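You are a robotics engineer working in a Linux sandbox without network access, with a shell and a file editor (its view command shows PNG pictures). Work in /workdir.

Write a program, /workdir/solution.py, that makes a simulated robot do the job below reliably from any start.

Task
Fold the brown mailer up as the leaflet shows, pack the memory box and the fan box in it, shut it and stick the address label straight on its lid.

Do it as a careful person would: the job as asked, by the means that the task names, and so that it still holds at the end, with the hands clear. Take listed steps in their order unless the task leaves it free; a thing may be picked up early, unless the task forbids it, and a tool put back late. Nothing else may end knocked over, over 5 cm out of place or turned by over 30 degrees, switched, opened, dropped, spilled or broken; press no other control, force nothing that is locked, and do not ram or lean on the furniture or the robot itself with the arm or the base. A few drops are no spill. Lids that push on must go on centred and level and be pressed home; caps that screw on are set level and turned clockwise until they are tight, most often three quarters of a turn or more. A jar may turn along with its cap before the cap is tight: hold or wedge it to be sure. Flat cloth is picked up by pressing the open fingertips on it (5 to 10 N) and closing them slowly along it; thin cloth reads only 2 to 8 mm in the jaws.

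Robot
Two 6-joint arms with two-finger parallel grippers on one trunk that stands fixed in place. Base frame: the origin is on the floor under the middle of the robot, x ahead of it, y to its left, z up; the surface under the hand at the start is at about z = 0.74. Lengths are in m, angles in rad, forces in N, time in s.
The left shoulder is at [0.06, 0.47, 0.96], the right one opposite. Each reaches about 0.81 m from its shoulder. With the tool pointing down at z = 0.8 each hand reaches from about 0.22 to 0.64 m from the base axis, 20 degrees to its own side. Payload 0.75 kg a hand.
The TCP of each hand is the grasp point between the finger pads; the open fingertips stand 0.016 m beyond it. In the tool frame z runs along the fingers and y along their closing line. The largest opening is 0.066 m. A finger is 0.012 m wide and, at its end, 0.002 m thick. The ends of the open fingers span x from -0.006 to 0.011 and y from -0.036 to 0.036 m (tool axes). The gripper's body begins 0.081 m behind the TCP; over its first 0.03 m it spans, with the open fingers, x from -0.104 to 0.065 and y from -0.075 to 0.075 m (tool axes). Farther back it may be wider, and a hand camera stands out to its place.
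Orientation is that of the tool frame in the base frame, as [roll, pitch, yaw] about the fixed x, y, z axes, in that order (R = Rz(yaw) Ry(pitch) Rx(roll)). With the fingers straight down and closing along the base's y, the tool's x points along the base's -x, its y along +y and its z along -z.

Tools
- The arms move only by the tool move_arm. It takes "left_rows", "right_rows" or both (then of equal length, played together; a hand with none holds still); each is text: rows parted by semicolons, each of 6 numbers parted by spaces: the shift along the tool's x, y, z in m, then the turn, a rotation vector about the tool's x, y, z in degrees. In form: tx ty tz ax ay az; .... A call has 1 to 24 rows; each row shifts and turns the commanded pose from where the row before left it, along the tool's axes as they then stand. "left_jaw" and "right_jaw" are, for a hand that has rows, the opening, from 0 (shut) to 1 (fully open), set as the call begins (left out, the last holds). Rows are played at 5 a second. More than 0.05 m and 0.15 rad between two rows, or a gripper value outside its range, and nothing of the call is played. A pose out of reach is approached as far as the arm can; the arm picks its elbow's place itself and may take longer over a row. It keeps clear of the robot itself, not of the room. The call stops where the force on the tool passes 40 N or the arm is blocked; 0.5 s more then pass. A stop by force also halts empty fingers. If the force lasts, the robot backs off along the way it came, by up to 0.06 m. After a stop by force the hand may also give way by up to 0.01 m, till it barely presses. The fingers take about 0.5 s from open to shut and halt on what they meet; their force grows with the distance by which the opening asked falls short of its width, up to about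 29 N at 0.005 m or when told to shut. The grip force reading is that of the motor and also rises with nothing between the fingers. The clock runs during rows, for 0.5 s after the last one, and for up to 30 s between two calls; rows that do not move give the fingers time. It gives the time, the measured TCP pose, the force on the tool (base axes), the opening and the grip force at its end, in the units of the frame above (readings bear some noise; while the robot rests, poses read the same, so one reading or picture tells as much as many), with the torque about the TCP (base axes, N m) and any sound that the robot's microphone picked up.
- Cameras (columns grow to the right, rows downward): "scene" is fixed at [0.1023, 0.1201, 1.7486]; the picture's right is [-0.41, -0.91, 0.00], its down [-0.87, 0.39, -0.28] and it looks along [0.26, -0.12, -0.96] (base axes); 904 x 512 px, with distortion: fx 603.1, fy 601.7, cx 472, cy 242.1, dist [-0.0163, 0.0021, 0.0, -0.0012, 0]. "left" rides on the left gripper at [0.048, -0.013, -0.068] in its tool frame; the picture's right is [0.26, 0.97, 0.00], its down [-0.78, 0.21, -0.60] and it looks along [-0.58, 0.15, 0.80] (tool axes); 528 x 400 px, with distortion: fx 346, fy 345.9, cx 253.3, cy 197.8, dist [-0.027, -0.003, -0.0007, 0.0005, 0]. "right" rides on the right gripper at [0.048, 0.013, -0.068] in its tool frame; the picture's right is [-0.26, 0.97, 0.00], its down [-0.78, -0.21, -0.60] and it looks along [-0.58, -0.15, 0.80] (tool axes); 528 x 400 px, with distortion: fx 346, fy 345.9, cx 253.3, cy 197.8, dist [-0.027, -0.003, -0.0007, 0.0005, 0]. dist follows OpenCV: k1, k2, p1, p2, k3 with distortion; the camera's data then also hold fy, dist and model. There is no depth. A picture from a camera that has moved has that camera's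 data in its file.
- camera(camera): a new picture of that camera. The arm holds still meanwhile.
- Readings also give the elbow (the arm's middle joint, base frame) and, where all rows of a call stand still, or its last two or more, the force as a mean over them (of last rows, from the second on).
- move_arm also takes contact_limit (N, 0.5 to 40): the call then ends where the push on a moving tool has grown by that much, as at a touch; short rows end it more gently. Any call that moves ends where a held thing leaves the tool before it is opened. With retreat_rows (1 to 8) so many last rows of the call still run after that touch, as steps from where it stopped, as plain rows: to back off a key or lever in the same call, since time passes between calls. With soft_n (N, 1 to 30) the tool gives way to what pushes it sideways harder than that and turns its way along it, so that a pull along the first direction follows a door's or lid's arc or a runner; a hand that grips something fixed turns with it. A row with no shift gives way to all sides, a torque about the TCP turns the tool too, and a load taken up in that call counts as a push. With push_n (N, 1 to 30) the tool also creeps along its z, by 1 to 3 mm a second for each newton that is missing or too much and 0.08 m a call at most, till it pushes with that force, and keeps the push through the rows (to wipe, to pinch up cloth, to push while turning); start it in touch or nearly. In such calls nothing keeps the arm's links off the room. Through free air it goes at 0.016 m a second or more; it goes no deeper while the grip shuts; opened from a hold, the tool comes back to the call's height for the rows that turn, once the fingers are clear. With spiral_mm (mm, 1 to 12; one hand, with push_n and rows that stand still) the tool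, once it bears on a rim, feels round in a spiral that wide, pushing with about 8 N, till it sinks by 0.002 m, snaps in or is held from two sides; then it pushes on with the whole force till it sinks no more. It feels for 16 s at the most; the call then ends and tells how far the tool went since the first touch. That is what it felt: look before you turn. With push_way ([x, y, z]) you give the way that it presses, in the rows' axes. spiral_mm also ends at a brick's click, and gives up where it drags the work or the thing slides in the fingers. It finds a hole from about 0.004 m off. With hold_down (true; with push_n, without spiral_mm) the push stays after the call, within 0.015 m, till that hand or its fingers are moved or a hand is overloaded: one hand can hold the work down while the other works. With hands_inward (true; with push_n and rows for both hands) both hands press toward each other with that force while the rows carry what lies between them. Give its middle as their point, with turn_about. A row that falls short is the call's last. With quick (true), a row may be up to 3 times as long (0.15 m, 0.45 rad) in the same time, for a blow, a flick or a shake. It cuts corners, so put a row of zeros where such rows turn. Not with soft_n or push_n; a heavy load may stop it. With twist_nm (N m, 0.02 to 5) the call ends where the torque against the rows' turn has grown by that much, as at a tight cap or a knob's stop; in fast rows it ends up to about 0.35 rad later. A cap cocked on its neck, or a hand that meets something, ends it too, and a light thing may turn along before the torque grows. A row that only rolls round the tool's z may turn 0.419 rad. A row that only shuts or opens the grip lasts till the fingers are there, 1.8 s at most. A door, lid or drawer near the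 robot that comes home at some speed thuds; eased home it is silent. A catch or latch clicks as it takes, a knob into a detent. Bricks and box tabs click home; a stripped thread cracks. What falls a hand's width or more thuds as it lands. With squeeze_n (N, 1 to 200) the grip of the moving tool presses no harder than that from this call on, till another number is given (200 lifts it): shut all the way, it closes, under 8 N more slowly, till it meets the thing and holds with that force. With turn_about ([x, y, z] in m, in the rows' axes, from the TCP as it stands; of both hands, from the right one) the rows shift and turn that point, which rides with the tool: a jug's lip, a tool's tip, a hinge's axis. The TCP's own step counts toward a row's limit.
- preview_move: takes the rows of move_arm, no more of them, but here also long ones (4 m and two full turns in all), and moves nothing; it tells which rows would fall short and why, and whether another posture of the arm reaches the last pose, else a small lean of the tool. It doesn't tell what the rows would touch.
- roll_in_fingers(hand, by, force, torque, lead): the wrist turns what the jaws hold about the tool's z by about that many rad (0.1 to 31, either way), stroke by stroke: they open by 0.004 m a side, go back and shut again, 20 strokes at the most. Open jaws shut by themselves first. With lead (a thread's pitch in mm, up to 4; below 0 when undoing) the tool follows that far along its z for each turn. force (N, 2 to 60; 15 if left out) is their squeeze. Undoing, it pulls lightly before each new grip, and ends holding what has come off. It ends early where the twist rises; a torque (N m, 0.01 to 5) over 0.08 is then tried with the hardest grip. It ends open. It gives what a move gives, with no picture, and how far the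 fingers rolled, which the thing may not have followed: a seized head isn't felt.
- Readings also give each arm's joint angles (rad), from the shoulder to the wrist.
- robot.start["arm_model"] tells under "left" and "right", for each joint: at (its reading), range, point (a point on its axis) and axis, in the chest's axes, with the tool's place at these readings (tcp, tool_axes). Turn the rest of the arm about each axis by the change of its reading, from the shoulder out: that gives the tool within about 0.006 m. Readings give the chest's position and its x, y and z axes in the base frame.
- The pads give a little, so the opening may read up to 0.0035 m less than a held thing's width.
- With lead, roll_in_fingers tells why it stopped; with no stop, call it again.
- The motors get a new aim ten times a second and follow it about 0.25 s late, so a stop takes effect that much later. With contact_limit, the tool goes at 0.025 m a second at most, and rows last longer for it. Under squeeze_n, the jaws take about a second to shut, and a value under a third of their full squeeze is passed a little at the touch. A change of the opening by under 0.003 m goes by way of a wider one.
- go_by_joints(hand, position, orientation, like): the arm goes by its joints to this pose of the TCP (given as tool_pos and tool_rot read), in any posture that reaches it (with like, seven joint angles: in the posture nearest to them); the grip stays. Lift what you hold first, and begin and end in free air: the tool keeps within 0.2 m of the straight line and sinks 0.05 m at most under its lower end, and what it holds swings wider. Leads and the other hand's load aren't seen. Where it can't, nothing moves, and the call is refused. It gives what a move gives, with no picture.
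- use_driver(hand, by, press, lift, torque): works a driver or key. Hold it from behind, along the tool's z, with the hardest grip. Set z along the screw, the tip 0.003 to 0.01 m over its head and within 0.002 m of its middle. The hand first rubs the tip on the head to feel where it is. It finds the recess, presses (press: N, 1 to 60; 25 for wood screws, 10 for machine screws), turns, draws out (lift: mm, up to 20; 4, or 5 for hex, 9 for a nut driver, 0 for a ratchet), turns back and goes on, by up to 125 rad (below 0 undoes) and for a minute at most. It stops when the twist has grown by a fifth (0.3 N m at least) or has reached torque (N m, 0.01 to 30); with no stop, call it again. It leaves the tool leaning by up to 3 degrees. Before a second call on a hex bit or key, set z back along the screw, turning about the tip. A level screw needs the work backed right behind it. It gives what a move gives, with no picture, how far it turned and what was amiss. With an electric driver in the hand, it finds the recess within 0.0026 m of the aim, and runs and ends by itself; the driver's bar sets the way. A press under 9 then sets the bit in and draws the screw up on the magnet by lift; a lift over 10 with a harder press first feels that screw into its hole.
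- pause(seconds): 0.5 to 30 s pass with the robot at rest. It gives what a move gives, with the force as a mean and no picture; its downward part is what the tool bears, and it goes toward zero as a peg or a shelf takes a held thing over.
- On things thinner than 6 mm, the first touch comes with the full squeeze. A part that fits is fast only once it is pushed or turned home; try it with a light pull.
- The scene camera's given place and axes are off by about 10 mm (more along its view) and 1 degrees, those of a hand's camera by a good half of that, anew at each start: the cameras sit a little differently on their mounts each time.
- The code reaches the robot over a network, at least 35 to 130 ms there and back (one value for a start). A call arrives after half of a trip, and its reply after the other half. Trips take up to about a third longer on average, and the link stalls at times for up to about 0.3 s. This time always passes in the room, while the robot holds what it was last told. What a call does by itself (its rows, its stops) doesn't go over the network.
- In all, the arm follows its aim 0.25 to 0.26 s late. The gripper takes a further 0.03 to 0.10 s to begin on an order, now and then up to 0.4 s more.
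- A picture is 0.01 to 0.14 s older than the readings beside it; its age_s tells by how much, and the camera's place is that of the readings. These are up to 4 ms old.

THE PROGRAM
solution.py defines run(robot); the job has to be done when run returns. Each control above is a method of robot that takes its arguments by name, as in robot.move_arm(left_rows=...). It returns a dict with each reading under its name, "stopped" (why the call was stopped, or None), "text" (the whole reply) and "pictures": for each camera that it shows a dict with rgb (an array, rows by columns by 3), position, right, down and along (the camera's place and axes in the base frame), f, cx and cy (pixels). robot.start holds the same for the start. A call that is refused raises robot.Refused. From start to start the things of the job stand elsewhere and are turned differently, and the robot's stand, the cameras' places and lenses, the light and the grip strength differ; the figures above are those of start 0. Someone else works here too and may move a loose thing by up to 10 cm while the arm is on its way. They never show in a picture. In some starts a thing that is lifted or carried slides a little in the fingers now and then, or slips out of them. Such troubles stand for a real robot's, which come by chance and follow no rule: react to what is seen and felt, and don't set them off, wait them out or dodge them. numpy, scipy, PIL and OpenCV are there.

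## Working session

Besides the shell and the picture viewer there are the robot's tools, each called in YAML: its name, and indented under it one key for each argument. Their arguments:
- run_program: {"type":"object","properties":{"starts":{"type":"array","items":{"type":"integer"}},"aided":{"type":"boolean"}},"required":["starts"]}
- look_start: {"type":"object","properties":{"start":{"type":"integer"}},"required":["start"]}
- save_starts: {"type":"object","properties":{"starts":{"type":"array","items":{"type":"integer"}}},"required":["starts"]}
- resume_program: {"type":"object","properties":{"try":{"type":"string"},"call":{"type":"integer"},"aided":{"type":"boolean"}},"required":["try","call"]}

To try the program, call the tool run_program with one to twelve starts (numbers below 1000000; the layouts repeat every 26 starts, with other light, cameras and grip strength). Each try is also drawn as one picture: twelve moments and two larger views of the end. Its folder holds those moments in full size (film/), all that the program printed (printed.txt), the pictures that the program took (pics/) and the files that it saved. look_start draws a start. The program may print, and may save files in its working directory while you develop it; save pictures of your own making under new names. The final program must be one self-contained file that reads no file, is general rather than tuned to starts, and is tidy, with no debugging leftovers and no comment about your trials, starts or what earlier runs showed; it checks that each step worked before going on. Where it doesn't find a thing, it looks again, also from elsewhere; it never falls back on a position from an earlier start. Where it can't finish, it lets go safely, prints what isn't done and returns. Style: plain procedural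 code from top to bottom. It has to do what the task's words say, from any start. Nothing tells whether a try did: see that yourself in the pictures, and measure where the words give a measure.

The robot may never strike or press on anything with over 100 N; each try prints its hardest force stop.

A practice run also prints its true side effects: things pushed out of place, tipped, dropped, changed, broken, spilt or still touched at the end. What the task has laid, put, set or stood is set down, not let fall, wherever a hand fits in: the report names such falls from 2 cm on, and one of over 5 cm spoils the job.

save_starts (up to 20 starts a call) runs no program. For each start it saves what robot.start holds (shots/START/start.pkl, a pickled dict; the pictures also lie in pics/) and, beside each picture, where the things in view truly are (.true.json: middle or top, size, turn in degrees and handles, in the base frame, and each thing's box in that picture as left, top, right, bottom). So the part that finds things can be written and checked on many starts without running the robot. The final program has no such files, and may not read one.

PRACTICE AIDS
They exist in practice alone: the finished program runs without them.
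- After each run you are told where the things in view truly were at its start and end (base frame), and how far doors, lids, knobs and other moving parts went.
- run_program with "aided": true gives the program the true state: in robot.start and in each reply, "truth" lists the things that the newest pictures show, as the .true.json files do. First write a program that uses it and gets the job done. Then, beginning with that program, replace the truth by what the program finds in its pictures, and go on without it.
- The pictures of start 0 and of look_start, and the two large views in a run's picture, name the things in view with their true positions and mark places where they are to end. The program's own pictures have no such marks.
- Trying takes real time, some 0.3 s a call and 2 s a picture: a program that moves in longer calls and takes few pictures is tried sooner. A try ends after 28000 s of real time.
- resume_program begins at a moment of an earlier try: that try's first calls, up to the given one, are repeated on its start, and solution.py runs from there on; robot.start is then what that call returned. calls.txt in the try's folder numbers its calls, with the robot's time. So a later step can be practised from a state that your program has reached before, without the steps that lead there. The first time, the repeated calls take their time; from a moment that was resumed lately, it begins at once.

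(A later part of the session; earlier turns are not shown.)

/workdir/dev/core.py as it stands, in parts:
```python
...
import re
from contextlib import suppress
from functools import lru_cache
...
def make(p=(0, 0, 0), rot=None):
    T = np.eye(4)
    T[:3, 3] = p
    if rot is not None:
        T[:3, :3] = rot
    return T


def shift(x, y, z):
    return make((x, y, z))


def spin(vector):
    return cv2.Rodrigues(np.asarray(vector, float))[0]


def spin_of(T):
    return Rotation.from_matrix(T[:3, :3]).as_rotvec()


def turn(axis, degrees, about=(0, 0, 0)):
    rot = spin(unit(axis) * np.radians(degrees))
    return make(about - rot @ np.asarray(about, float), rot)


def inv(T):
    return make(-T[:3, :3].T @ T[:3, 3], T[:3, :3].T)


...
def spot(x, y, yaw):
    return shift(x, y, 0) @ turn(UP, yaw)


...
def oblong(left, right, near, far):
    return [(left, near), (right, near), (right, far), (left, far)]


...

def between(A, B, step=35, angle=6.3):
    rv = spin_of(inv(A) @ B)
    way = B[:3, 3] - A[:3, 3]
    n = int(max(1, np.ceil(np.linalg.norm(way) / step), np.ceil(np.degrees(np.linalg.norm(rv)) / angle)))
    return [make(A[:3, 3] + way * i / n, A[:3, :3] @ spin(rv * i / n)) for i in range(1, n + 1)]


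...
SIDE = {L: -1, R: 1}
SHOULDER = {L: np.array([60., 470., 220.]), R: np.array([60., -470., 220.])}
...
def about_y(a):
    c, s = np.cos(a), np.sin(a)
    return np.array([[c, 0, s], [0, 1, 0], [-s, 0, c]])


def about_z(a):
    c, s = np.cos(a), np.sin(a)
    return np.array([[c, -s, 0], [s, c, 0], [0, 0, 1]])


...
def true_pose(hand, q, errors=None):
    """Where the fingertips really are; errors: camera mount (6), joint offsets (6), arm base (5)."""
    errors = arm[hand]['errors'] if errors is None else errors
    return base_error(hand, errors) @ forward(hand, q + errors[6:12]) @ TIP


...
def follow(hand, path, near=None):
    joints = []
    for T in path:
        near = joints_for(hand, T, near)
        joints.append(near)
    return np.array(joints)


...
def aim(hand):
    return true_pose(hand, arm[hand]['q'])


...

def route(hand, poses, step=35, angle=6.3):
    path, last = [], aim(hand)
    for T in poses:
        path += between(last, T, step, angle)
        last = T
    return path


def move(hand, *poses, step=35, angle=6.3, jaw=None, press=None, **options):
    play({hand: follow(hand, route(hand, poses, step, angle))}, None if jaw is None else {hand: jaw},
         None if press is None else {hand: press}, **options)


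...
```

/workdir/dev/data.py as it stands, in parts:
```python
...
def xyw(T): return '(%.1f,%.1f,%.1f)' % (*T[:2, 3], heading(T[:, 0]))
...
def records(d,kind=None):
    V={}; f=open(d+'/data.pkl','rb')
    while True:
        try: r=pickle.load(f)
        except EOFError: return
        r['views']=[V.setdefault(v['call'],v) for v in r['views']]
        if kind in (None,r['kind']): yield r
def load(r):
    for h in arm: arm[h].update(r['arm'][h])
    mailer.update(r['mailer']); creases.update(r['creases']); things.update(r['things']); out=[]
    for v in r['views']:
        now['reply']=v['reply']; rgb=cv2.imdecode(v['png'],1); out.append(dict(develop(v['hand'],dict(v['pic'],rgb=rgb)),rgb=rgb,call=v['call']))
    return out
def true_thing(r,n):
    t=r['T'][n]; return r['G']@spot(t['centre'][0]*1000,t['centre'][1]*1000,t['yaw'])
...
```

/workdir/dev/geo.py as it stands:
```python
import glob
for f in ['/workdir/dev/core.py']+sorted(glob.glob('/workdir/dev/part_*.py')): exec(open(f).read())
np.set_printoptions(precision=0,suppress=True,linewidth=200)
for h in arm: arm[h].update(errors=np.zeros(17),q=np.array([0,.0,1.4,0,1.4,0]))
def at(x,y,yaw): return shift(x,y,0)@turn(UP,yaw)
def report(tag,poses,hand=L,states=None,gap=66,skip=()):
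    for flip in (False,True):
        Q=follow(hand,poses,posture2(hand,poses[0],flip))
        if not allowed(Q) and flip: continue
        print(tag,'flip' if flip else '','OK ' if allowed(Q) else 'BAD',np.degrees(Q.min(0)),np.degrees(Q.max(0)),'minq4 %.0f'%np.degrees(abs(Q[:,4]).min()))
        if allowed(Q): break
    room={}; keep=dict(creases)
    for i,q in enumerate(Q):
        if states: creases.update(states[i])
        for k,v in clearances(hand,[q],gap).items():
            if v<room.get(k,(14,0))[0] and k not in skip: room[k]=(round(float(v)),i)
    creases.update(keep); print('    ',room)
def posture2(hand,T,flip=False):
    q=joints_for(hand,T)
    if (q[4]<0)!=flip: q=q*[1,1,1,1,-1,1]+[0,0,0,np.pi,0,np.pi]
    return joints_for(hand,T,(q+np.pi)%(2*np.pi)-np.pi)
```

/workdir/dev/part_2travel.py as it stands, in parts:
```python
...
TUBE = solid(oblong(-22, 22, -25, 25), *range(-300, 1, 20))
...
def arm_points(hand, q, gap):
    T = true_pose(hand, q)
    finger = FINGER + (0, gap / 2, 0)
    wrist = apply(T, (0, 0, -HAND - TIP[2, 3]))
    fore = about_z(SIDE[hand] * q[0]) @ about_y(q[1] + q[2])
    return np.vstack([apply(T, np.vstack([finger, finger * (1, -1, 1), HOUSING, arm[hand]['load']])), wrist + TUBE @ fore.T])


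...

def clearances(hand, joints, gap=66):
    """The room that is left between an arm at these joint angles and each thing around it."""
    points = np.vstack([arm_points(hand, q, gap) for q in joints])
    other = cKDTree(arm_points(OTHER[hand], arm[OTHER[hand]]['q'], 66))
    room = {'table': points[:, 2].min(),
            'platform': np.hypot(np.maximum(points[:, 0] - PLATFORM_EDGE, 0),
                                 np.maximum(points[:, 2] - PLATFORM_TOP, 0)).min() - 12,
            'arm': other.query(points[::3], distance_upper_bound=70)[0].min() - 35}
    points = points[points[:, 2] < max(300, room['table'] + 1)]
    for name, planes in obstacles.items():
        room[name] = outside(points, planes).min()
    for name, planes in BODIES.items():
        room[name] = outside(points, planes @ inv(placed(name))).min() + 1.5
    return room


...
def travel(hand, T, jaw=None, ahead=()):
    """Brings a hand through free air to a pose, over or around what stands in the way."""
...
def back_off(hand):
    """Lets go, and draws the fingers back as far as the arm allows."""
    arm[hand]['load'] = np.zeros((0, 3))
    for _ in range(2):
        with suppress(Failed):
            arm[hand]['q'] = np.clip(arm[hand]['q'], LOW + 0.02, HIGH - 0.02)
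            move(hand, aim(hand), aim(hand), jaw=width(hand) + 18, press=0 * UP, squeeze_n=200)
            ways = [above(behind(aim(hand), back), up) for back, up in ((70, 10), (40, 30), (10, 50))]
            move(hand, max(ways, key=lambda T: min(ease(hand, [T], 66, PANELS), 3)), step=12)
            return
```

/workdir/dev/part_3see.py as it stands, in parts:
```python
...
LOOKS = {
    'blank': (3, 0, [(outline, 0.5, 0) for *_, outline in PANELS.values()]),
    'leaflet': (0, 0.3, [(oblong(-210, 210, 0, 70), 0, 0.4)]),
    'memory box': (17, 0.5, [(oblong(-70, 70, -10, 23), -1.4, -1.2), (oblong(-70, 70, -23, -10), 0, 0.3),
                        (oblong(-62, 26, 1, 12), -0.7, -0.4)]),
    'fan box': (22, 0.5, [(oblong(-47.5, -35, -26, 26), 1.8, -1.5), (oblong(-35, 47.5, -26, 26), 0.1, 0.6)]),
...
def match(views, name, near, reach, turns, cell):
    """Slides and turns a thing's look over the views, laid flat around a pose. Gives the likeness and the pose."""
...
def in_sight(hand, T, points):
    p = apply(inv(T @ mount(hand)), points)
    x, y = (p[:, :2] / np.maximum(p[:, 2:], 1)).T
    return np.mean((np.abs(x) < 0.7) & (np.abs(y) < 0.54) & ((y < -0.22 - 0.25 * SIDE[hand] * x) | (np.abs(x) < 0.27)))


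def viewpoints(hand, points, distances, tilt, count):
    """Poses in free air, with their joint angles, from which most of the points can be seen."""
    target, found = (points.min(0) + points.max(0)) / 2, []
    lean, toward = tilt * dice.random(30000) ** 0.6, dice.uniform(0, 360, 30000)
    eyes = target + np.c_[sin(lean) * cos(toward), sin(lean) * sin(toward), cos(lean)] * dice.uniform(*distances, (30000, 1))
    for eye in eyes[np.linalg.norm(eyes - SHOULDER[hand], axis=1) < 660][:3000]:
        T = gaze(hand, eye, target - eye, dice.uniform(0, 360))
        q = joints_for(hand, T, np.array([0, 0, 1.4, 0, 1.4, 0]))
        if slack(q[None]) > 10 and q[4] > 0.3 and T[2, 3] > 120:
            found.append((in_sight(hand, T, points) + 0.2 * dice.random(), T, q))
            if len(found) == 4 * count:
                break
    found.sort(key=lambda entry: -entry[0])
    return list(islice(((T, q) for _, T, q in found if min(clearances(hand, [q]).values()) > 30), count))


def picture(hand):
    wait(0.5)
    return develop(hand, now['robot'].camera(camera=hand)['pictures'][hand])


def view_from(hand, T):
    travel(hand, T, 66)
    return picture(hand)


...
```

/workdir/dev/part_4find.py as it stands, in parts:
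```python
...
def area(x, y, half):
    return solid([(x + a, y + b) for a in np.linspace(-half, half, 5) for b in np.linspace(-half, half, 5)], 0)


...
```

```bash
cd /workdir/dev; cat mock.py data.py; cat old/e16.py; echo ------; cat old/e18.py; echo -----; sed -n '/^def run/,$p' ../runs/051_start0/solution.py
```

```text
# dry run: an ideal robot in an ideal world. mock.py start [V: draw pictures of the blank for the calibration] 
import sys, pickle, json, runpy, os, time, inspect, numpy as np, cv2
from scipy.spatial.transform import Rotation as Rot
s = int(sys.argv[1]); VIS = 'V' in sys.argv
G = runpy.run_path('/workdir/solution.py')['run'].__globals__; globals().update({k: v for k, v in G.items() if not k.startswith('__') and k != 's'})
TT = {}
for c in ['scene', 'left', 'right']:
    for t in json.load(open(f'/workdir/shots/{s}/pics/000_{c}.true.json'))['things']: TT[t['name']] = t
tp = lambda n: spot(TT[n]['centre'][0] * 1000, TT[n]['centre'][1] * 1000, TT[n]['yaw'])
LEAF = json.load(open('/workdir/dev/leaflets.json')) if os.path.exists('/workdir/dev/leaflets.json') else {}
class Robot:
    class Refused(Exception): pass
    def __init__(self):
        self.start = pickle.load(open(f'/workdir/shots/{s}/start.pkl', 'rb')); self.r = {k: v for k, v in self.start.items() if k not in ('arm_model', 'pictures')}; self.n = 0
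    def move_arm(self, **k):
        r = self.r = dict(self.r)
        for h in ('left', 'right'):
            if h + '_rows' not in k: continue
            T = make(np.array(r[h + '_tool_pos']) * 1000 - [0, 0, 740], Rot.from_euler('xyz', r[h + '_tool_rot']).as_matrix()); q = np.delete(r[h + '_joint angles'], 2)
            rows = k[h + '_rows'].split(';')
            for row in rows:
                v = np.array(row.split(), float); assert np.linalg.norm(v[:3]) < .05 and np.linalg.norm(v[3:]) < 8.59, v
                T = T @ make(v[:3] * 1000, spin(np.radians(v[3:]))); q0 = q; q = backward(h, T, q)
                if abs(q - q0).max() > .45: print('JUMP', h, np.degrees(q0).round(), np.degrees(q).round())
            r[h + '_tool_pos'] = list((T[:3, 3] + [0, 0, 740]) / 1000); r[h + '_tool_rot'] = list(Rot.from_matrix(T[:3, :3]).as_euler('xyz')); r[h + '_joint angles'] = list(np.insert(q, 2, 0))
            if h + '_jaw' in k: r[h + '_width'] = max(k[h + '_jaw'] * .066, now.get('thick', 0) / 1000)
        r['clock'] += .5 + .2 * len(rows)
        return r
    def go_by_joints(self, hand, position, orientation, like):
        r = self.r = dict(self.r); r[hand + '_tool_pos'] = position; r[hand + '_tool_rot'] = orientation; r[hand + '_joint angles'] = like; return r
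    def pause(self, seconds): self.r['clock'] += seconds; return self.r
    def camera(self, camera):
        self.n += 1; h = camera; p = dict(self.start['pictures'][h]); C = read_pose(h) @ arm[h]['mount']
        p.update(position=(C[:3, 3] + [0, 0, 740]) / 1000, right=C[:3, 0], down=C[:3, 1], along=C[:3, 2], dist=np.zeros(5))
        if VIS:
            v = G['_develop'](h, p); m = silhouette(v, inv(G['camera'](v, ERR[h])) @ tp('brown mailer'), FLAT)[..., None]; p['rgb'] = np.uint8(m * (160, 130, 100) + (1 - m) * 120)
        return dict(pictures={h: p})
ERR = {h: np.random.default_rng(s + len(h)).normal(size=17) * SPREAD for h in arm}
os.makedirs(f'/tmp/m{s}', exist_ok=True); os.chdir(f'/tmp/m{s}'); open('log.txt', 'w')
r = Robot(); G['MOCK'] = True
def calibrate():
    mailer.update(pose=tp('brown mailer'), warmth=.5); mailer['frame'] = shrunk(picture(L)); park(R); park(L)
if not VIS: STEPS[0] = (calibrate, '')
def fake_search(views, name, near, reach, swing=180):
    if name in things or name == 'label': return 1, (near if reach < 200 else things[name])
    if name == 'leaflet': return 1, spot(*LEAF.get(str(s), (540, -120, -90)))
    return 1, tp(TNAME.get(name, name))
G.update(search=fake_search, track=lambda *a: (1, mailer['pose'], dict(creases)), where=aim)
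_grip = grip
def grip(h, gap, **k):
    w = _grip(h, gap, **k); f = inspect.stack()[1:4]; n = next((x.frame.f_locals['name'] for x in f if 'name' in x.frame.f_locals), '')
    return w if gap else {'memory box': 45, 'fan box': 51}.get(n, 8 if f[0].function in ('take_wall', 'roll_side') else 2.5)
G['grip'] = grip; G['check_hold'] = lambda *a: None
_play = play; told = {}
def play(joints, *a, **k):
    for h, Q in joints.items():
        gap = (a[0] or {}).get(h, width(h)) if a else width(h)
        c = {n: round(float(v)) for n, v in clearances(h, Q[::-2], gap).items() if v < (-2 if n == 'table' else (0 if 'P' in sys.argv else -99) if n in PANELS else -99 if n in BOXES and 'box' in str([f.function for f in inspect.stack()[1:6]]) else 3)}
        d = max(np.linalg.norm(apply(true_pose(h, q), (0, 0, -217)) - SHOULDER[h]) for q in Q)
        if d > 550: c['wrist'] = -round(d)
        if min((Q - LOW).min(), (HIGH - Q).min()) < .045: c['q%d' % np.minimum(Q - LOW, HIGH - Q).min(0).argmin()] = round(np.degrees(min((Q - LOW).min(), (HIGH - Q).min())))
        if c:
            key = h[0] + ':' + '<'.join([f.function for f in inspect.stack()[1:9] if f.function not in ('move', 'run', '<module>', 'travel', 'until', '<lambda>', 'grip', 'settle', 'bear')][:2]); o = told.setdefault(key, {})
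            for n, v in c.items(): o[n] = min(v, o.get(n, 999))
    return _play(joints, *a, **k)
G['play'] = play
try: G['run'](r); print(s, 'mock ok', round(r.r['clock']), 's', r.n, 'pics cpu %.0f' % time.process_time(), str(told).replace("'", ''))
except Exception as e: print(s, repr(e), str(told).replace("'", ''), open('log.txt').read()[-400:])
exec(open('/workdir/dev/geo.py').read())
import pickle,sys,time
np.set_printoptions(precision=1)
def log(*a,**k): pass
def keep(*a,**k): pass
def xyw(T): return '(%.1f,%.1f,%.1f)' % (*T[:2, 3], heading(T[:, 0]))
def short(n): return ''.join(w[0] for w in n.split())
def records(d,kind=None):
    V={}; f=open(d+'/data.pkl','rb')
    while True:
        try: r=pickle.load(f)
        except EOFError: return
        r['views']=[V.setdefault(v['call'],v) for v in r['views']]
        if kind in (None,r['kind']): yield r
def load(r):
    for h in arm: arm[h].update(r['arm'][h])
    mailer.update(r['mailer']); creases.update(r['creases']); things.update(r['things']); out=[]
    for v in r['views']:
        now['reply']=v['reply']; rgb=cv2.imdecode(v['png'],1); out.append(dict(develop(v['hand'],dict(v['pic'],rgb=rgb)),rgb=rgb,call=v['call']))
    return out
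def true_thing(r,n):
    t=r['T'][n]; return r['G']@spot(t['centre'][0]*1000,t['centre'][1]*1000,t['yaw'])
def sheet(tiles,cols,out='/tmp/a.png'):
    tiles=tiles+[0*tiles[0]]*(-len(tiles)%cols); cv2.imwrite(out,np.vstack([np.hstack(tiles[i:i+cols]) for i in range(0,len(tiles),cols)])[...,::-1])
def run(robot):
    start(robot)
    if not STATE:
        use_cal(which()); snap('scene'); M = mailer['pose'] = true_mailer()
        travel(R, tool((290, -130, 170), -120))
        short = np.array([415, 300, 0]) - M[:3, 3]
        G = M @ tool((0, 40, 3), -90)
        travel(L, above(G, 20), 66); move(L, G, step=6); bear(L, 14); move(L, G, press=7 * unit(short) - 14 * UP); move(L, make(short) @ G, step=8); tell('dragged', [L]); bear(L, 0); move(L, above(aim(L), 40))
        mailer['pose'] = make(short) @ M; cheat()
        start_flap('front', (-35, -124.5), 68, 180, 55); creases['front'] = 24; cheat(); assert creases['front'] > 12
        crease_front(spot(410, 350, -90)); cheat(); tell('front', [L]); mark('front')
    if todo('started'):
        start_flap('left inner', (-234, 0), 67, -90, 55); creases['left inner'] = 24; cheat(); assert slope('left inner') > 12
        start_back(spot(380, 350, -90)); cheat(); tell('back', [L]); mark('started')
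    if todo('back'):
        crease_back(); cheat(); tell('back', [L]); assert creases['back'] > 70; let_up(); mark('back')
    if todo('bear'):
        hold_down((203, -5, 6)); tell('back %.0f' % back_angle())
        push_round('left back ear', 149); cheat(); tell('ear', [L]); mark('bear')
    if todo('p2'):
        let_up(); move_tray(spot(415, 285, -116)); cheat(); hold_down((203, -5, 6)); tell('p2'); mark('p2')
    if todo('fear'):
        push_round('left front ear', 149); cheat(); tell('ear', [L]); mark('fear')
    if todo('walls'):
        assert creases['left front ear'] > 70
        right_walls(L); cheat(); tell('walls', [L]); mark('walls')
    if todo('raised'):
        raise_side(L); cheat(); tell('raised'); mark('raised')
    if todo('left'):
        roll_side(L); snap(L); cheat(); tell('end'); mark('left')
    if todo('turned'):
        let_up(); carry_by_wall(L, spot(440, 350, -150), spot(440, 350, -210), spot(385, 270, 68)); cheat(); hold_down((-80, -5, 74), 50); tell('turned'); mark('turned')
    if todo('rbear'):
        push_round('right back ear', 149); cheat(); tell('ear', [L]); mark('rbear')
    if todo('rfear'):
        push_round('right front ear', 149); cheat(); tell('ear', [L]); mark('rfear')
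    if todo('rstart'):
        let_up(); tip_over(spot(400, 280, 105)); cheat(); hold_down((-80, -5, 74), 50); tell('start'); mark('rstart')
    if todo('right'):
        roll_side(R); cheat(); tell('end'); mark('right')
    if todo('rwing'):
        fold_wing(R); cheat(); tell('wing'); mark('rwing')
    if todo('p5'):
        move(L, behind(aim(L), 30)); let_up(); move_tray(spot(390, 340, 110), spot(390, 340, 215), spot(375, 235, -97), roll=0); cheat(); tell('p5'); mark('p5')
    if todo('lwing'):
        hold_down((81, -8, 74), 60); tell("held"); fold_wing(L); cheat(); tell('wing'); mark('lwing')
    if todo('tuck'):
        crease_tuck(); cheat(); tell('tuck'); mark('tuck')
    if todo('shut'):
        move(R, above(aim(R), 15), press=0 * UP); hold_down((87, -10, 75), 60); shut_lid(); snap(L); cheat(); tell('shut'); mark('shut')
------
def true_thing(n):
    t = truth()[n]; return make(np.array(t['centre']) * 1000 - TABLE * UP) @ turn(UP, t['yaw'])
def look_at(hand, target, eye, roll):
    z = unit(np.array(target, float) - eye); x = unit(np.cross(z, (cos(roll), sin(roll), 0)))
    return make(eye, np.column_stack([x, np.cross(z, x), z])) @ inv(mount(hand))
def lab(tag):
    t = truth().get('address label'); tell(tag, [R]); log('    ', t['centre'], t['size'], t['yaw'], t['tilt'], t['foot_top_z'], t['at'] == now['reply'].get('clock'))
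def run(robot):
    start(robot); M = mailer['pose']
    obstacles['feeder'] = (apply(true_thing('label feeder'), [(60, -59, 0), (60, 59, 0), (-60, 59, 0), (-60, -59, 0)]), 75)
    P = tool((-101, 0, 25), 180, 25, 0)
    travel(L, M @ shift(-15, 0, 0) @ P, 66); move(L, M @ P, *[T @ P for T in between(M, spot(400, 150, -72), 6, 2)], step=6); move(L, behind(aim(L), 40)); mailer['pose'] = spot(400, 150, -72); cheat(); tell('pushed')
    M = mailer['pose']
    def lb(tag):
        t = truth().get('address label'); tell(tag); log('    ', apply(inv(true_mailer()), np.array(t['centre']) * 1000 - TABLE * UP), t['yaw'], t['tilt'], t['foot_top_z'], t['at'] == now['reply'].get('clock'), {k: v for k, v in t.items() if k not in ('centre', 'yaw', 'tilt', 'foot_top_z', 'at', 'size', 'name', 'box')})
    def at(h, pitch):
        return M @ shift(25, 57 - np.sqrt(99 ** 2 - h * h), 70 + h) @ turn((-1, 0, 0), pitch) @ shift(0, 0, -1.5) @ bite(0, 0, 120, up)
    up = 1 if aim(R)[2, 1] > 0 else -1
    def rub(u, v, z=69): return M @ tool((u, v, z), 180, 25, 0)
    travel(L, behind(rub(20, 20), 90), 20)
    travel(R, above(at(50, 18), 40)); snap(L)
    move(R, above(at(50, 18), 8), step=8); settle(R, above(at(50, 18), 8), 1); lb('over'); snap(L)
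    move(R, at(50, 18), at(40, 18), step=3); lb('touch')
    move(R, *[at(h, 26 - h / 5) for h in (30, 20, 10, 5)], step=3); lb('laid'); snap(L); mark('laid')
    move(L, rub(20, 20, 80)); move(L, rub(20, 20), step=4); bear(L, 6); lb('held')
    grip(R, 14); lb('opened'); snap(L)
    move(R, M @ shift(0, -22, 3) @ inv(M) @ aim(R), step=3); lb('out'); snap(L); snap(R)
    move(R, above(aim(R), 40)); lb('away')
    move(L, rub(20, -42), step=5); lb('rubbed'); move(L, rub(20, 42), step=5); lb('rubbed')
    move(L, behind(aim(L), 70), press=0 * UP); snap(L); snap(R); lb('end'); mark('stuck')
-----
def run(robot):
    start(robot); B = true_thing('address label'); al = 55; reset(R); reset(L)
    obstacles['feeder'] = (apply(B, [(60, -33, 0), (60, 85, 0), (-60, 85, 0), (-60, -33, 0)]), 75)
    eye = apply(B, (-230, -20, 60))
    def at(a, gap, up):
        end = np.array([5, -33 - 24 * cos(a), 24 * sin(a)])
        return B @ make(end) @ turn((-1, 0, 0), al) @ shift(0, 0, gap / 2 - 1.5) @ bite(0, 11, 120, up)
    up = max((1, -1), key=lambda up: ease(R, [at(0, 40, up), at(al, 0, up)], 40, ['feeder']))
    travel(R, B @ shift(0, -15, 25) @ inv(B) @ at(0, 44, up), 44)
    travel(L, max((look_at(L, apply(B, (0, -20, 30)), eye, r) for r in range(0, 360, 15)), key=lambda T: ease(L, [T])))
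    move(R, above(aim(R), -27), step=6); settle(R, at(-5, 44, up), 1.5); lab('in'); snap(L); snap(R)
    move(R, *[at(a, 44, up) for a in np.linspace(5, 40, 6)]); lab('lifted'); snap(L)
    move(R, at(al, 0, up), step=8, jaw=0); grip(R, 0); snap(L); snap(R); lab('gripped')
    hold = inv(B @ turn((-1, 0, 0), al, (0, -33, 0))) @ aim(R)
    def peel(s, a): return B @ turn((-1, 0, 0), a, (0, s - 33, 0)) @ hold
    for a, b in ((0, 45), (45, 95)):
        move(R, *[peel(s, al - s / 5) for s in np.linspace(a, b, 8)], step=4); snap(L); lab(b)
    move(R, above(aim(R), 25), step=5); snap(L); lab('up')
    move(R, above(peel(0, 0), 130), step=10); snap(L); snap(R); lab('level'); mark('peeled')
STATE = b'eJylWgl4FEUWTkgmCeEwQDxWOcaDlU+TOJM7qFtBXFs3HMqNJIZJpkPPMJkZemYIh7AoohyNijauohwCcim3Ap4dE1BRBFdAgniAqBAVlKCgIHFfVXX1THfPhOj2ly99vf7rvf8d9aqSaYnzD/SMI0evKXIvKdHDVwVlfJXEi6JPDMjSZd5QtX9iVnmlT+SzqkOeoMshio6JstS+XOQrfd5AUAxVBuUnZclCJGUp2eukIk/KJXEz5L7xFfIj8iC5V0l8SacZspAsWZzBiX4ef9KmqlCeNZO+TZDib5EHDBjwrz/gIL9K4oJyxay+M49MSl/HHWlGy/23ph5Y1qN2HD75k4t9r39UunLeeOVSy7nbF103V/HvXXzhzk4jldt3FP67S+rVyun3erS/5ex9aM2U3t1z7nahr5+t9vYbOBPJ57vNbjNlqTLhuaXXvvr7SkTxLq3Fv29NjS/Go01K/xYdH1Q69ExZHzTVh4HHKTKoIyVX+qqrHV6nLCQJbbF9QjtmXRLcpOltEtKjWWRzzWjo/vmvX6F+bUo2b+m9C11YMbj7M4FmVLTs8w/q8zYgyy3tPG8UNqF73LtvOPZwEx05flyMMXsAYurUVIvU/ShaI97RZ1zlHuRr+4/ds99sRu3TLlvY8MoGdGpu/ew+1zWhY3NKl4xYqiIm1ICXYmPSwPhJMZ6nLVw7sv3Wb9g9YmeCafGLfCAQBTWBol4RF+OgX/MTHBBNs0KSRXSNEUgsCglmMBxIXbTQSCm+k1x0UM/ptY7sobYbVl+L6rnt8p1La5TvNj3dcH/pKPTjzvrb1roeRSuaxj+098EadlZWTP1iyPK6Dcr6lOatT3Qbi45+Oaa0MG0pOtOr9LG6X9JqFzyDjy7Fk0lsvIyccyfNvKNmtPLS2oby8QPvI3QKV0SnEvS0zclznh7Y9SS6xZk7ohvahRpL15+4ccc5NKtRmJ80YxOSZ9YtyCg6jZY5L7R7YmEtxbs2Nl5G1lMHm/ucRFc/9XHcI4v3oG/lDLn8qvPIOrbn4dumbkTTPp306sbrTqPD669Q2j+kULwbYuPFcrXRxew5wbP/NScLhTNDIVxjLCLv90wk5SY5EPT5/bxTHiAlBvkJQXlEh4S4uEqPr3Jsb2u+PSfLnopLU3nQ5/OU+32B3tZRtqyc3PzCDKstKzs/l5wLC/JzyiLkRF8Q5DKzs4oK7RnWTFuWzZaXYbVn5WbbVTH84xMreQJHZbLhd25WvipQI7oCGE0cF8JCGKOAQrETE3Q5g0JvUMKWl19AH40RXX4Gb2MGuH0ub9Dq8I7x8NSIvMI8YkNuLj7ZsH5Ftmxyja2zZ9lzQSATzvmF6li8p8JXQ1UusJHPcopy87Fsdk5+blkqyRw9VdmFBUVEYXs2lrRlFeXl5ukkKVk5WTb63p4HwECd3Z7NxCLIojwxsrQhDWyBCTk6svI1wTBbRYXqMyNd9KmJr6IcYrE9TBd4nTzJzsV3tqJCamiepngEX9nUyTmFRUQ4O89WREm1koECVofH46uxOqzBkOi1Oip8oaA1KPBWTNH1Aeskq68KgMBF1HJ7IXxeKfCBoBWYdgVdPi+122ZjEYcvQOt8JueYQAwBDJtqAfwqyyBfEf31D9jTsjKYYEk+yFzx9F674PhQ6qDLCblM7sWhT+y/Lnk88zCHPmqavKl5RzWHfkhd0e+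m6ZP5SHHwNhGvTT542SM3tmnPKcFJR7h16ZM5dOYN99TfDl3LxJnXKfqrpA4u4JSd6kVt5ypy8FInU8KQT5SN38/ovu2eH8wXvBSROjKH1ia/V1K2yyldYsgeWRtWHSMyJqhaX227B2NyaM/Nznu7vpTCsXrDoWbvf+YO/PJmDm0UxA3W7c9xqInIDuKUJrh/9oWjTA8SJhRvx541Hy6a/jWHDvaxjqq9soBDp7Fulad4qaM+u6j8x56fe1ydWcMpyjc7u6UffZNDJ+f0nf9AUk+9PGO9OOW+PHT/iXkcqt/yz+ffr53O1cZ9M7rPrIJ+mryOdo1tpNHeiV7wUmdz6lGdFqmchHlfR5/wUruILAR21y26KmVBm5CUZkzECOY7m9ORDnPi6OCzuw9ezqG31WHC1P9OjBQ4pLw1/r2Xi0Zw6NQ87IQdnFIfJFGmqRLB/Vu/Hbrmo29Gc0rD9yfO9W0u49DPCeu3Nl7yGy9l/blMpXjNKg+1aW/PKih5ZxVQrM9YKnZl/lffd+2bySnsAp1kdEVkLpYl4j+pRmrWsgsevw5zYJTTvzbJ8bxkgYYa3AJypCP3Oqp5aLYrRF+N11rtcHl4UZaSKnlvUFQd3aDGM9pNWE7j0DEaVbyUGHBNUqXe3U0ynUNvnMBOuJpDwpPYCed4KWGio0bmaodTFWACdnmC0LpLqVU+H44pf/kkinFsXTquEnDxzsofF27K5PE0LsyUUqv5ap840VrhmyALs2kZGpZ4BeBzyuYccsA3+IuOw3hBIgIsXNBKnJ7Oezk0jyYoLzzKFVeNJroIj5XECY/rxz4OJlb038vGTq5yeCMH/vLKxTjaOGUey/fjKfa/N07YzwbexuhaQwSLOPQUroB3vUYGHlYbe+CK/h+fWv07G7iDw+nEra7V46jgPZrdrJ5+eBNWZCeHviOfp7PhN9PI59CbqoAWGTB8balp+O9AM6gWcAF1DQxhw6dFRoTV43IyDczh0Ahqnz9WDaFV7RsPMQwhBjkD50THBBdNY2W5Wv4VU8BCR+8arxYudOhA6q3+ZQcAnOV2I81/iCIvZLBGoNQ2IISC5T4/T/OreNg0A65qx5V6O3CC10BqQx77NYtooHJo34XTENkfwKDqDCIsZ7YIK3RpqdkTZneVHms/0T8QgbWGKx5MlRRebFHly3QqB0OVY61VHoem7r7PsWdrgCM2Kx3fReZrXkoWYOVIS2cs0TQcZWt4h9G0FjykmmYGa6x7rLTXL/XEtGHW1ph2uc60KtHnpe7QbKPTGoyhxrlmm8kVTF9zCWT60kYjAovVLazv0OLW6BsleiAVrDUu7xgtepbhmF0O4+HOwH490JJ0HVC1hBe2qm5oYFV4H8m1KWAVLhn7mqO4gVmj2ccco0WYNh4jgOUfNms4nU8vYtZVZrOoL3iHaKywaH937O8eoDTJj6Vhuw6QipsIIh2xcAhEcMMz+FezXWgrSezU8JTELDW5az+rbNp4OLxGt8ZdXc12wbwNl5ExZk5RbaD/I92Z0pExNsxDYvdPOYP0K+YSRdOWQ3XY1Z454bp48QAy6axh4eyte0xfooZPaw3R+hJV4YASFUnxIVAREjmijMei+OJlx4ylo/gdsjz4CxSb8pimJIe20wYgSh4fYK3EdpbqMfPYHDrImMd9SLsIPfpZUqAMeXxHa+zqGsUuUyLvZx10PWuVzIlMGpT7QKQzWc60kMiKKZGRMZFZkasfTCz7K4ncLYphLq/XmMkskutZ02OyLIqIOlIrSm/MzNEs07IQzygjWy69vJTid1XCiDA/T5FDkiUQdIikEbZUglEBuf818eY1ePwQsoGlb9AJScIsYbYwR5CEubizU7tr2tkJ86Q2jmAYJaRroenXT8LXMnw939QPC0+50+JB9fDXXXTucHkDLicvRywfor6XEnAB089Z4SWE2uFHLiHqMsk0wqEtZOZxG1cOqlYPriY8h8KtOTXoaTDoGTBoganPFp41GmRorinAQgBYBACLTZ2ysMQIEKsAUqRvAemYsFw4LqwQGoVVwne6UiV8b0SLVp8IJk7jCJ5blNOv2j5lfX1df1JWwilt6hIbaNKAKNvLOI4lz+7hHS209Eg2ZEl4Rte39OoWRNi9LEm1lp4G38VbehYAkkqbeY1C6V8K9C8D+l8A+lcC/asJ/apDXxReMtIfpcuLxn5LYnrytTb2fbYGjEn+ftJC/Y1DO7G77j8JojRZWiRf49xchXXk72X1/AOab1HIn9ZK8tWKcv92lbRoJTqi2QLe3JcCzReTM+w1kB2zIRG9iaZvC4vL2IVbR4YZXNvIYGTQzcbWRyIrRReZr2hY/iHMdsfBd8JWdzw+LXcn4NMKdyI+rXJb8ClyInEnxWtVTwvWlntcOlIDJMBBSIB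PIQEOQQJ8putGhc+NmDGXZRROAbhagHsb4OoArl63gBK2G+Hak6pqreJ5J6/LIP0Lg+vp9genhNeqdMGpmyPeYi/fYt2gugGkTRZq4W7NNhPbOlFDOzRS9WaL7SKl5ARQclLYKvwItJwCWpqAltO6xk34uRVlxoD6DqC+C6jvAer7gPoBoO7SLeuED1uBqq0eKOo6QF0PiBsAcSMgbtJtRQibW56NDKtDCrkHID8CRf8LsHsBdh/A7te1d8InrZnkDJp+CbCHAfIIQH4FkEd1KxLh65Zzwdj/UswzgHkWVP0VcM8B7nnA/V2v6oVW5Jg+m2lpa1nM3Q9kDBtMbI2rhbZpLjaLsh0b9wA8plr+3Hcz8NhrVPcgswJ0NwUaV7zT9f7bvHsIsXzkYJJE7qHqFxeveLE2qSjprwDpW4D0bUD6a0D660D6G7ptIuFNA+khyFifh0zh7lHkzVBajd1+cjeMJpY7SO8yyFfu8Tr1R9J3VHe3l9wNVlGs9B1twty59I7WCreH3A2npcSdT9/RauC+ht5Rvd130TsVczjVU5UUKYqK6aZ3qi4PRKJA71/tEMeS2UuykICV8Z+oYTnAO2Fmw10FPpHGoo0/G66ryLWlhiwUpCTR4Qpg0RQcdDAvwjv6vzVSEo4P/Moi0u8tIv02SaTrDfafD3AmlQcGyIMbD71JxJ4kKJVjiS54JpTxskxK9PsCfJR/vEgsSXyY/FV+Ws/Pzu4c8cXzyhiLMqHN+R9RXORRW1OsPleYnP59dXFc1OMnFP25WQ7/9T8whXDq8flEWYteRrI2a6kca/EgJeDuMby7TGnQHCZ1NFTBcNPaQd8Hhhuq1PDULGuTL3UYqXhaCVYlSeWQtViW2tJSjr2i1X/pEmONCyvS0bAcAFuX0DftIpquyCaHPqa6qHHKZJkyamhLqWq5VrWhqQiBkfU/dsdi5Q=='
```

```bash
cd /workdir; ls runs | grep 053; for d in runs/053_*; do echo $d; grep -h '!!' $d/log.txt | cut -c1-260 | tail -1; done; tail -3 runs/053_start1/calls.txt | cut -c1-600; cat dev/geo.py; cat dev/layouts.py
```

```text
053_start10
053_start12
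053_start15
053_start16
053_start2
053_start20
053_start21
053_start3
053_start5
053_start6
053_start7
053_start8
runs/053_start10
runs/053_start12
317/316 294/293 288/300 284/298 218/256 284/343 317/354   !! 26 {'left hand out of reach, approached as far as the arm can': "row 11 (row 11: the arm would meet the robot's body; short by 0.004 m and 0.052 rad)"}
runs/053_start15
229/239 263/261 300/296 330/345   !! 19 {'left hand out of reach, approached as far as the arm can': "row 14 (row 14: the arm would meet the robot's body; short by 0.011 m and 0.14 rad)"}
runs/053_start16
runs/053_start2
272/276 221/256 266/264   !! 15 {'left hand out of reach, approached as far as the arm can': "row 4 (row 4: the arm would meet the robot's body; short by 0.005 m and 0.07 rad)"}
runs/053_start20
226/234 287/284 249/251 292/304 259/265   !! 19 {'left hand out of reach, approached as far as the arm can': "row 18 (row 18: the arm would meet the robot's body; short by 0.007 m and 0.052 rad)"}
runs/053_start21
runs/053_start3
189/205 245/286 256/309   !! 13 {'left hand out of reach, approached as far as the arm can': "row 14 (row 14: the arm would meet the robot's body; short by 0.006 m and 0.122 rad)"}
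runs/053_start5
266/263 271/267 292/287 314/309 319/323 296/305   !! 23 {'left hand out of reach, approached as far as the arm can': "row 13 (row 13: the arm would meet the robot's body; short by 0.032 m and 0.087 rad)"}
runs/053_start6
267/276 282/282 316/333 266/274 260/264 291/303   !! 23 {'left hand out of reach, approached as far as the arm can': "row 15 (row 15: the arm would meet the robot's body; short by 0.007 m and 0.07 rad)"}
runs/053_start7
runs/053_start8
249/245 275/282 268/266 278/279 264/261 285/280   !! 22 {'left hand out of reach, approached as far as the arm can': "row 3 (row 3: the arm would meet the robot's body; short by 0.006 m and 0.035 rad)"}
import glob
for f in ['/workdir/dev/core.py']+sorted(glob.glob('/workdir/dev/part_*.py')): exec(open(f).read())
np.set_printoptions(precision=0,suppress=True,linewidth=200)
for h in arm: arm[h].update(errors=np.zeros(17),q=np.array([0,.0,1.4,0,1.4,0]))
def at(x,y,yaw): return shift(x,y,0)@turn(UP,yaw)
def report(tag,poses,hand=L,states=None,gap=66,skip=()):
    for flip in (False,True):
        Q=follow(hand,poses,posture2(hand,poses[0],flip))
        if not allowed(Q) and flip: continue
        print(tag,'flip' if flip else '','OK ' if allowed(Q) else 'BAD',np.degrees(Q.min(0)),np.degrees(Q.max(0)),'minq4 %.0f'%np.degrees(abs(Q[:,4]).min()))
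        if allowed(Q): break
    room={}; keep=dict(creases)
    for i,q in enumerate(Q):
        if states: creases.update(states[i])
        for k,v in clearances(hand,[q],gap).items():
            if v<room.get(k,(14,0))[0] and k not in skip: room[k]=(round(float(v)),i)
    creases.update(keep); print('    ',room)
def posture2(hand,T,flip=False):
    q=joints_for(hand,T)
    if (q[4]<0)!=flip: q=q*[1,1,1,1,-1,1]+[0,0,0,np.pi,0,np.pi]
    return joints_for(hand,T,(q+np.pi)%(2*np.pi)-np.pi)
exec(open('/workdir/dev/geo.py').read())
import json,glob,pickle,sys
def things(s):
    T={}
    for f in glob.glob(f'/workdir/shots/{s}/pics/*.true.json'):
        for t in json.load(open(f))['things']: T[t['name']]=t
    return T
def rect(t):
    a,b=np.array(t['size'][:2])*500; return apply(shift(t['centre'][0]*1000,t['centre'][1]*1000,0)@turn(UP,t['yaw']),[(a,b,0),(-a,b,0),(-a,-b,0),(a,-b,0)])
if __name__=='__main__':
  tiles=[]; k=4.
  for s in range(26):
    T=things(s); d=pickle.load(open(f'/workdir/shots/{s}/start.pkl','rb'))['pictures']['scene']
    X,Y=np.meshgrid(np.arange(.86,.14,-k/1000),np.arange(.78,-.46,-k/1000),indexing='ij'); P=np.stack([X,Y,X*0+.74],-1)-d['position']
    z=P@d['along']; u=d['f']*(P@d['right'])/z+d['cx']; v=d['f']*(P@d['down'])/z+d['cy']
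    im=cv2.remap(d['rgb'],u.astype(np.float32),v.astype(np.float32),cv2.INTER_LINEAR)
    px=lambda P:np.int32(np.c_[(780-P[:,1])/k,(860-P[:,0])/k])
    m=T['brown mailer']; M=shift(m['centre'][0]*1000,m['centre'][1]*1000,0)@turn(UP,m['yaw'])
    for n in PANELS: cv2.polylines(im,[px(apply(M,np.c_[PANELS[n][3],np.zeros(len(PANELS[n][3]))]))],True,(255,200,0),1)
    for n,c in (('memory box',(0,80,255)),('fan box',(255,255,255)),('address label',(0,255,0)),('label feeder',(255,0,255)),('mailer leaflet',(255,0,0))):
        if n in T: cv2.polylines(im,[px(rect(T[n]))],True,c,2 if 'box' in n else 1)
    cv2.circle(im,(int(1250/k),int(800/k)),int(740/k),(0,255,255),1)
    cv2.putText(im,str(s),(5,20),0,.7,(0,255,0),2); tiles.append(im)
  tiles+=[0*tiles[0]]*4
  cv2.imwrite('/tmp/a.png',np.vstack([np.hstack(tiles[i:i+5]) for i in range(0,len(tiles),5)])[...,::-1])tail: cannot open 'runs/053_start1/calls.txt' for reading: No such file or directory
```

```bash
cd /workdir; ls runs/053_start2 | head -20; tail -3 runs/053_start2/calls.txt | cut -c1-400; python3 dev/layouts.py
```

```text
calls.txt
data.pkl
film
film.png
log.txt
pics
printed.txt
solution.py
14 29.9 s move_arm
15 31.2 s move_arm
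16 31.3 s camera
```

View /tmp/a.png

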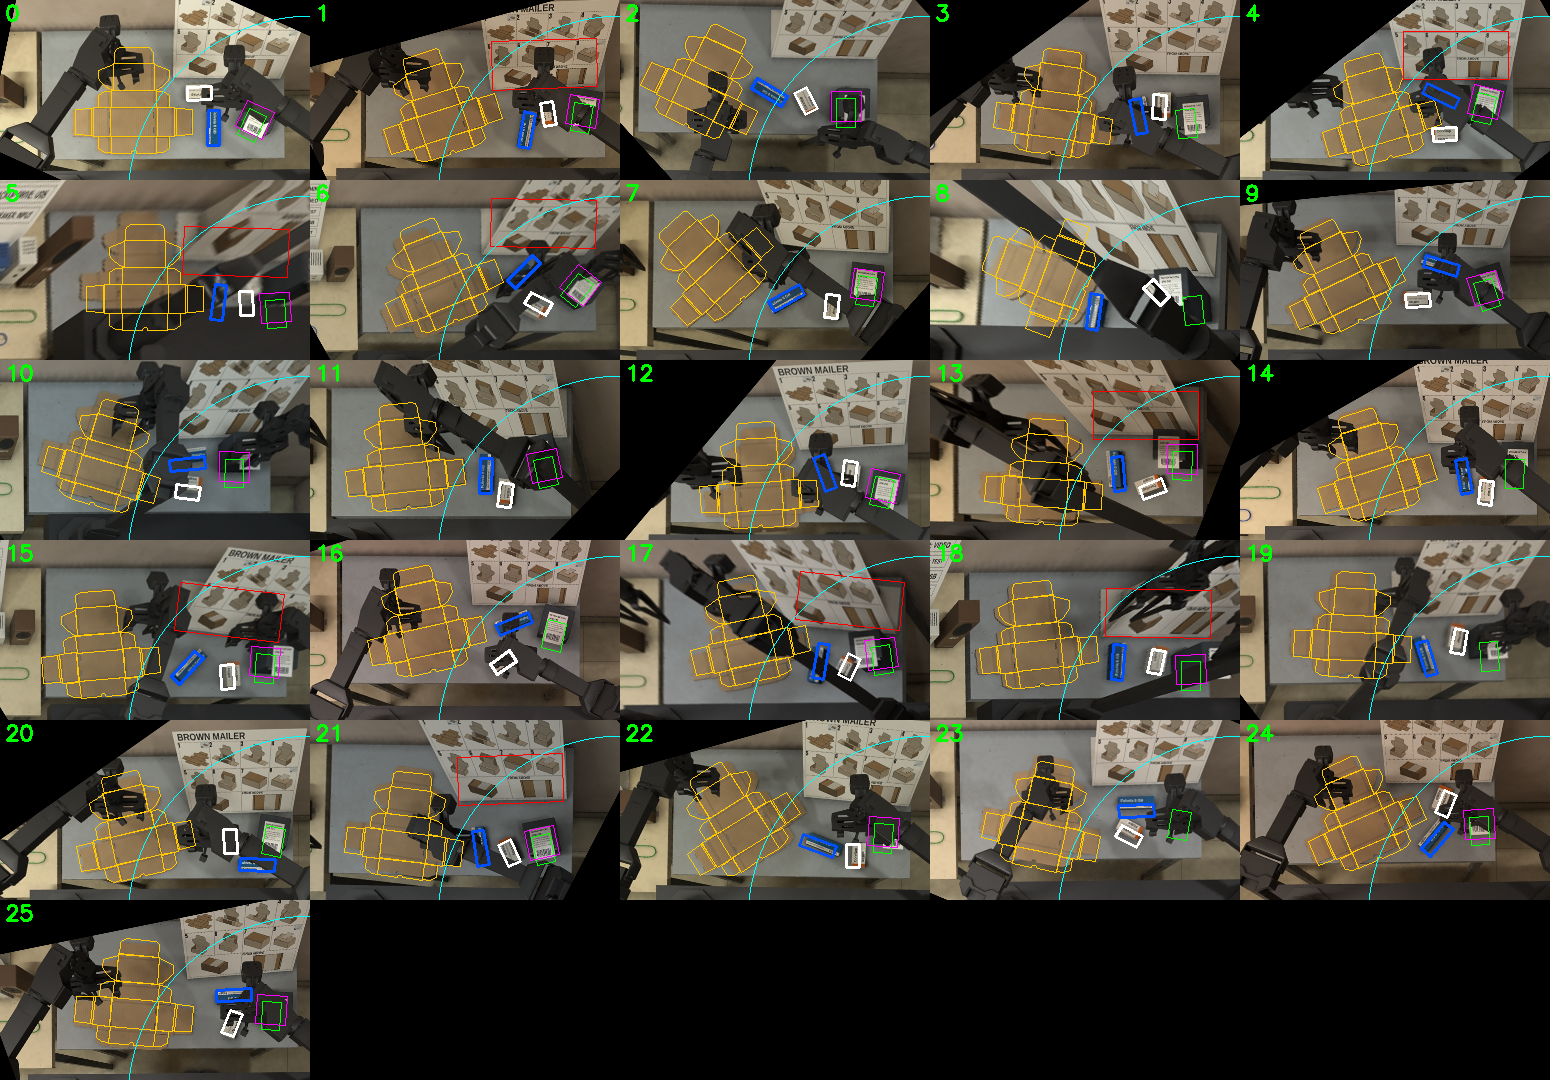

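```bash
cd /workdir/dev; python3 - <<'E'
import re
def sub(f,a,b):
    s=open(f).read(); assert a in s,(f,a); open(f,'w').write(s.replace(a,b,1))
sub('core.py','from contextlib import suppress','from contextlib import contextmanager, suppress')
sub('core.py','''def between(A, B, step=35, angle=6.3):
    rv = spin_of(inv(A) @ B)
    way = B[:3, 3] - A[:3, 3]
    n = int(max(1, np.ceil(np.linalg.norm(way) / step), np.ceil(np.degrees(np.linalg.norm(rv)) / angle)))
    return [make(A[:3, 3] + way * i / n, A[:3, :3] @ spin(rv * i / n)) for i in range(1, n + 1)]
''','''def apart(A, B):
    return np.linalg.norm((B - A)[:3, 3])


def askew(A, B):
    return np.degrees(np.linalg.norm(spin_of(inv(A) @ B)))


def through(stops, step, angle):
    """The poses that lead from the first stop through the others, in steps of at most so many mm and degrees."""
    poses = []
    for A, B in zip(stops, stops[1:]):
        n = int(max(1, np.ceil(apart(A, B) / step), np.ceil(askew(A, B) / angle)))
        way, rv = (B - A)[:3, 3] / n, spin_of(inv(A) @ B) / n
        poses += [make(A[:3, 3] + way * i, A[:3, :3] @ spin(rv * i)) for i in range(1, n + 1)]
    return poses
''')
sub('core.py','''def route(hand, poses, step=35, angle=6.3):
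    path, last = [], aim(hand)
    for T in poses:
        path += between(last, T, step, angle)
        last = T
    return path


''','')
sub('core.py','follow(hand, route(hand, poses, step, angle))','follow(hand, through([aim(hand), *poses], step, angle))')
sub('part_2travel.py','''def clearances(hand, joints, gap=66):
    """The room that is left between an arm at these joint angles and each thing around it."""
    points = np.vstack([arm_points(hand, q, gap) for q in joints])
''','''def off_own_arm(hand, q, points):
    """How far a hand stays from its arm's base and upper link."""
    points = points[:-len(TUBE)] - SHOULDER[hand]
    link = (about_z(SIDE[hand] * q[0]) @ about_y(q[1]))[:, 2]
    return min(np.linalg.norm(points - np.outer(np.clip(points @ link, 0, 300), link), axis=1).min() - 60,
               np.linalg.norm(np.maximum(points, (-np.inf, -np.inf, 0)), axis=1).min() - 95)


def clearances(hand, joints, gap=66):
    """The room that is left between an arm at these joint angles and each thing around it."""
    shapes = [arm_points(hand, q, gap) for q in joints]
    points = np.vstack(shapes)
''')
sub('part_2travel.py',"""            'arm': other""","""            'own arm': min(off_own_arm(hand, q, shape) for q, shape in zip(joints, shapes)),
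            'other arm': other""")
sub('part_3see.py','''    travel(hand, T, 66)
    return picture(hand)''','''    with suppress(Failed):
        travel(hand, T, 66)
    return picture(hand)''')
sub('part_3see.py','q[4] > 0.3 and T[2, 3] > 120','q[4] > 0.3 and q[2] < 2.55 and T[2, 3] > 120')
E
cat > /tmp/t1.py <<'E'
exec(open('/workdir/dev/data.py').read())
LOOKS['feeder']=(75,.5,[(oblong(-38,38,-57,57),0,.7),(oblong(-26,26,-46,-24),0,.3)])
for s in (7,10,16,21):
    d=f'/workdir/runs/053_start{s}'; rs=list(records(d)); r=[x for x in rs if x['kind']=='thing'][0]
    Ls=[v for x in rs if x['kind']=='sight' for v in x['views'] if v['hand']=='left']
    V=load(r); VL=load(dict(r,views=Ls))
    best=max(VL,key=lambda v:in_sight(L,true_pose(L,v['q']),area(540,110,90)))
    tr=true_thing(rs[-1],'mailer leaflet')@shift(0,-96,0)
    for views in (V,V+[best]):
        t=time.time(); s1,foot=match(views,'leaflet',spot(540,-100,-90),150,np.arange(-15,15.1,1.5),3)
        s2,sh=match(views,'leaflet',foot@turn((1,0,0),62),130,[0],3); D=inv(foot)@sh
        print(s,'%.2f'%s1,xyw(inv(tr)@foot),'%.2f'%s2,xyw(inv(tr)@foot@shift(D[0,3],0,0)),D[:3,3],'%.1fs'%(time.time()-t), in_sight(L,true_pose(L,best['q']),area(540,110,90)))
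E
python3 /tmp/t1.py
```

```text
7 0.47 (4.9,2.5,-0.0) 0.51 (1.9,2.5,-0.0) [-3. -0.  0.] 0.1s 1.0
7 0.42 (4.9,2.5,-0.0) 0.49 (1.9,2.5,-0.0) [-3. -0.  0.] 0.1s 1.0
10 0.47 (28.9,1.8,0.2) 0.52 (-1.1,1.6,0.2) [-30.   0.   0.] 0.1s 1.0
10 0.33 (4.9,2.3,-1.3) 0.39 (-1.1,2.4,-1.3) [-6.  0.  0.] 0.1s 1.0
16 0.31 (2.7,2.2,0.2) 0.39 (-0.3,2.2,0.2) [-3.  0.  0.] 0.1s 1.0
16 0.32 (2.7,2.2,0.2) 0.44 (-0.3,2.2,0.2) [-3.  0.  0.] 0.1s 1.0
21 0.48 (26.5,5.4,-0.6) 0.49 (2.5,5.7,-0.6) [-24.   -1.4  -2.6] 0.1s 0.76
21 0.50 (110.3,161.5,11.4) 0.36 (-16.2,136.0,11.4) [-129.    12.7   23.8] 0.1s 0.76
```

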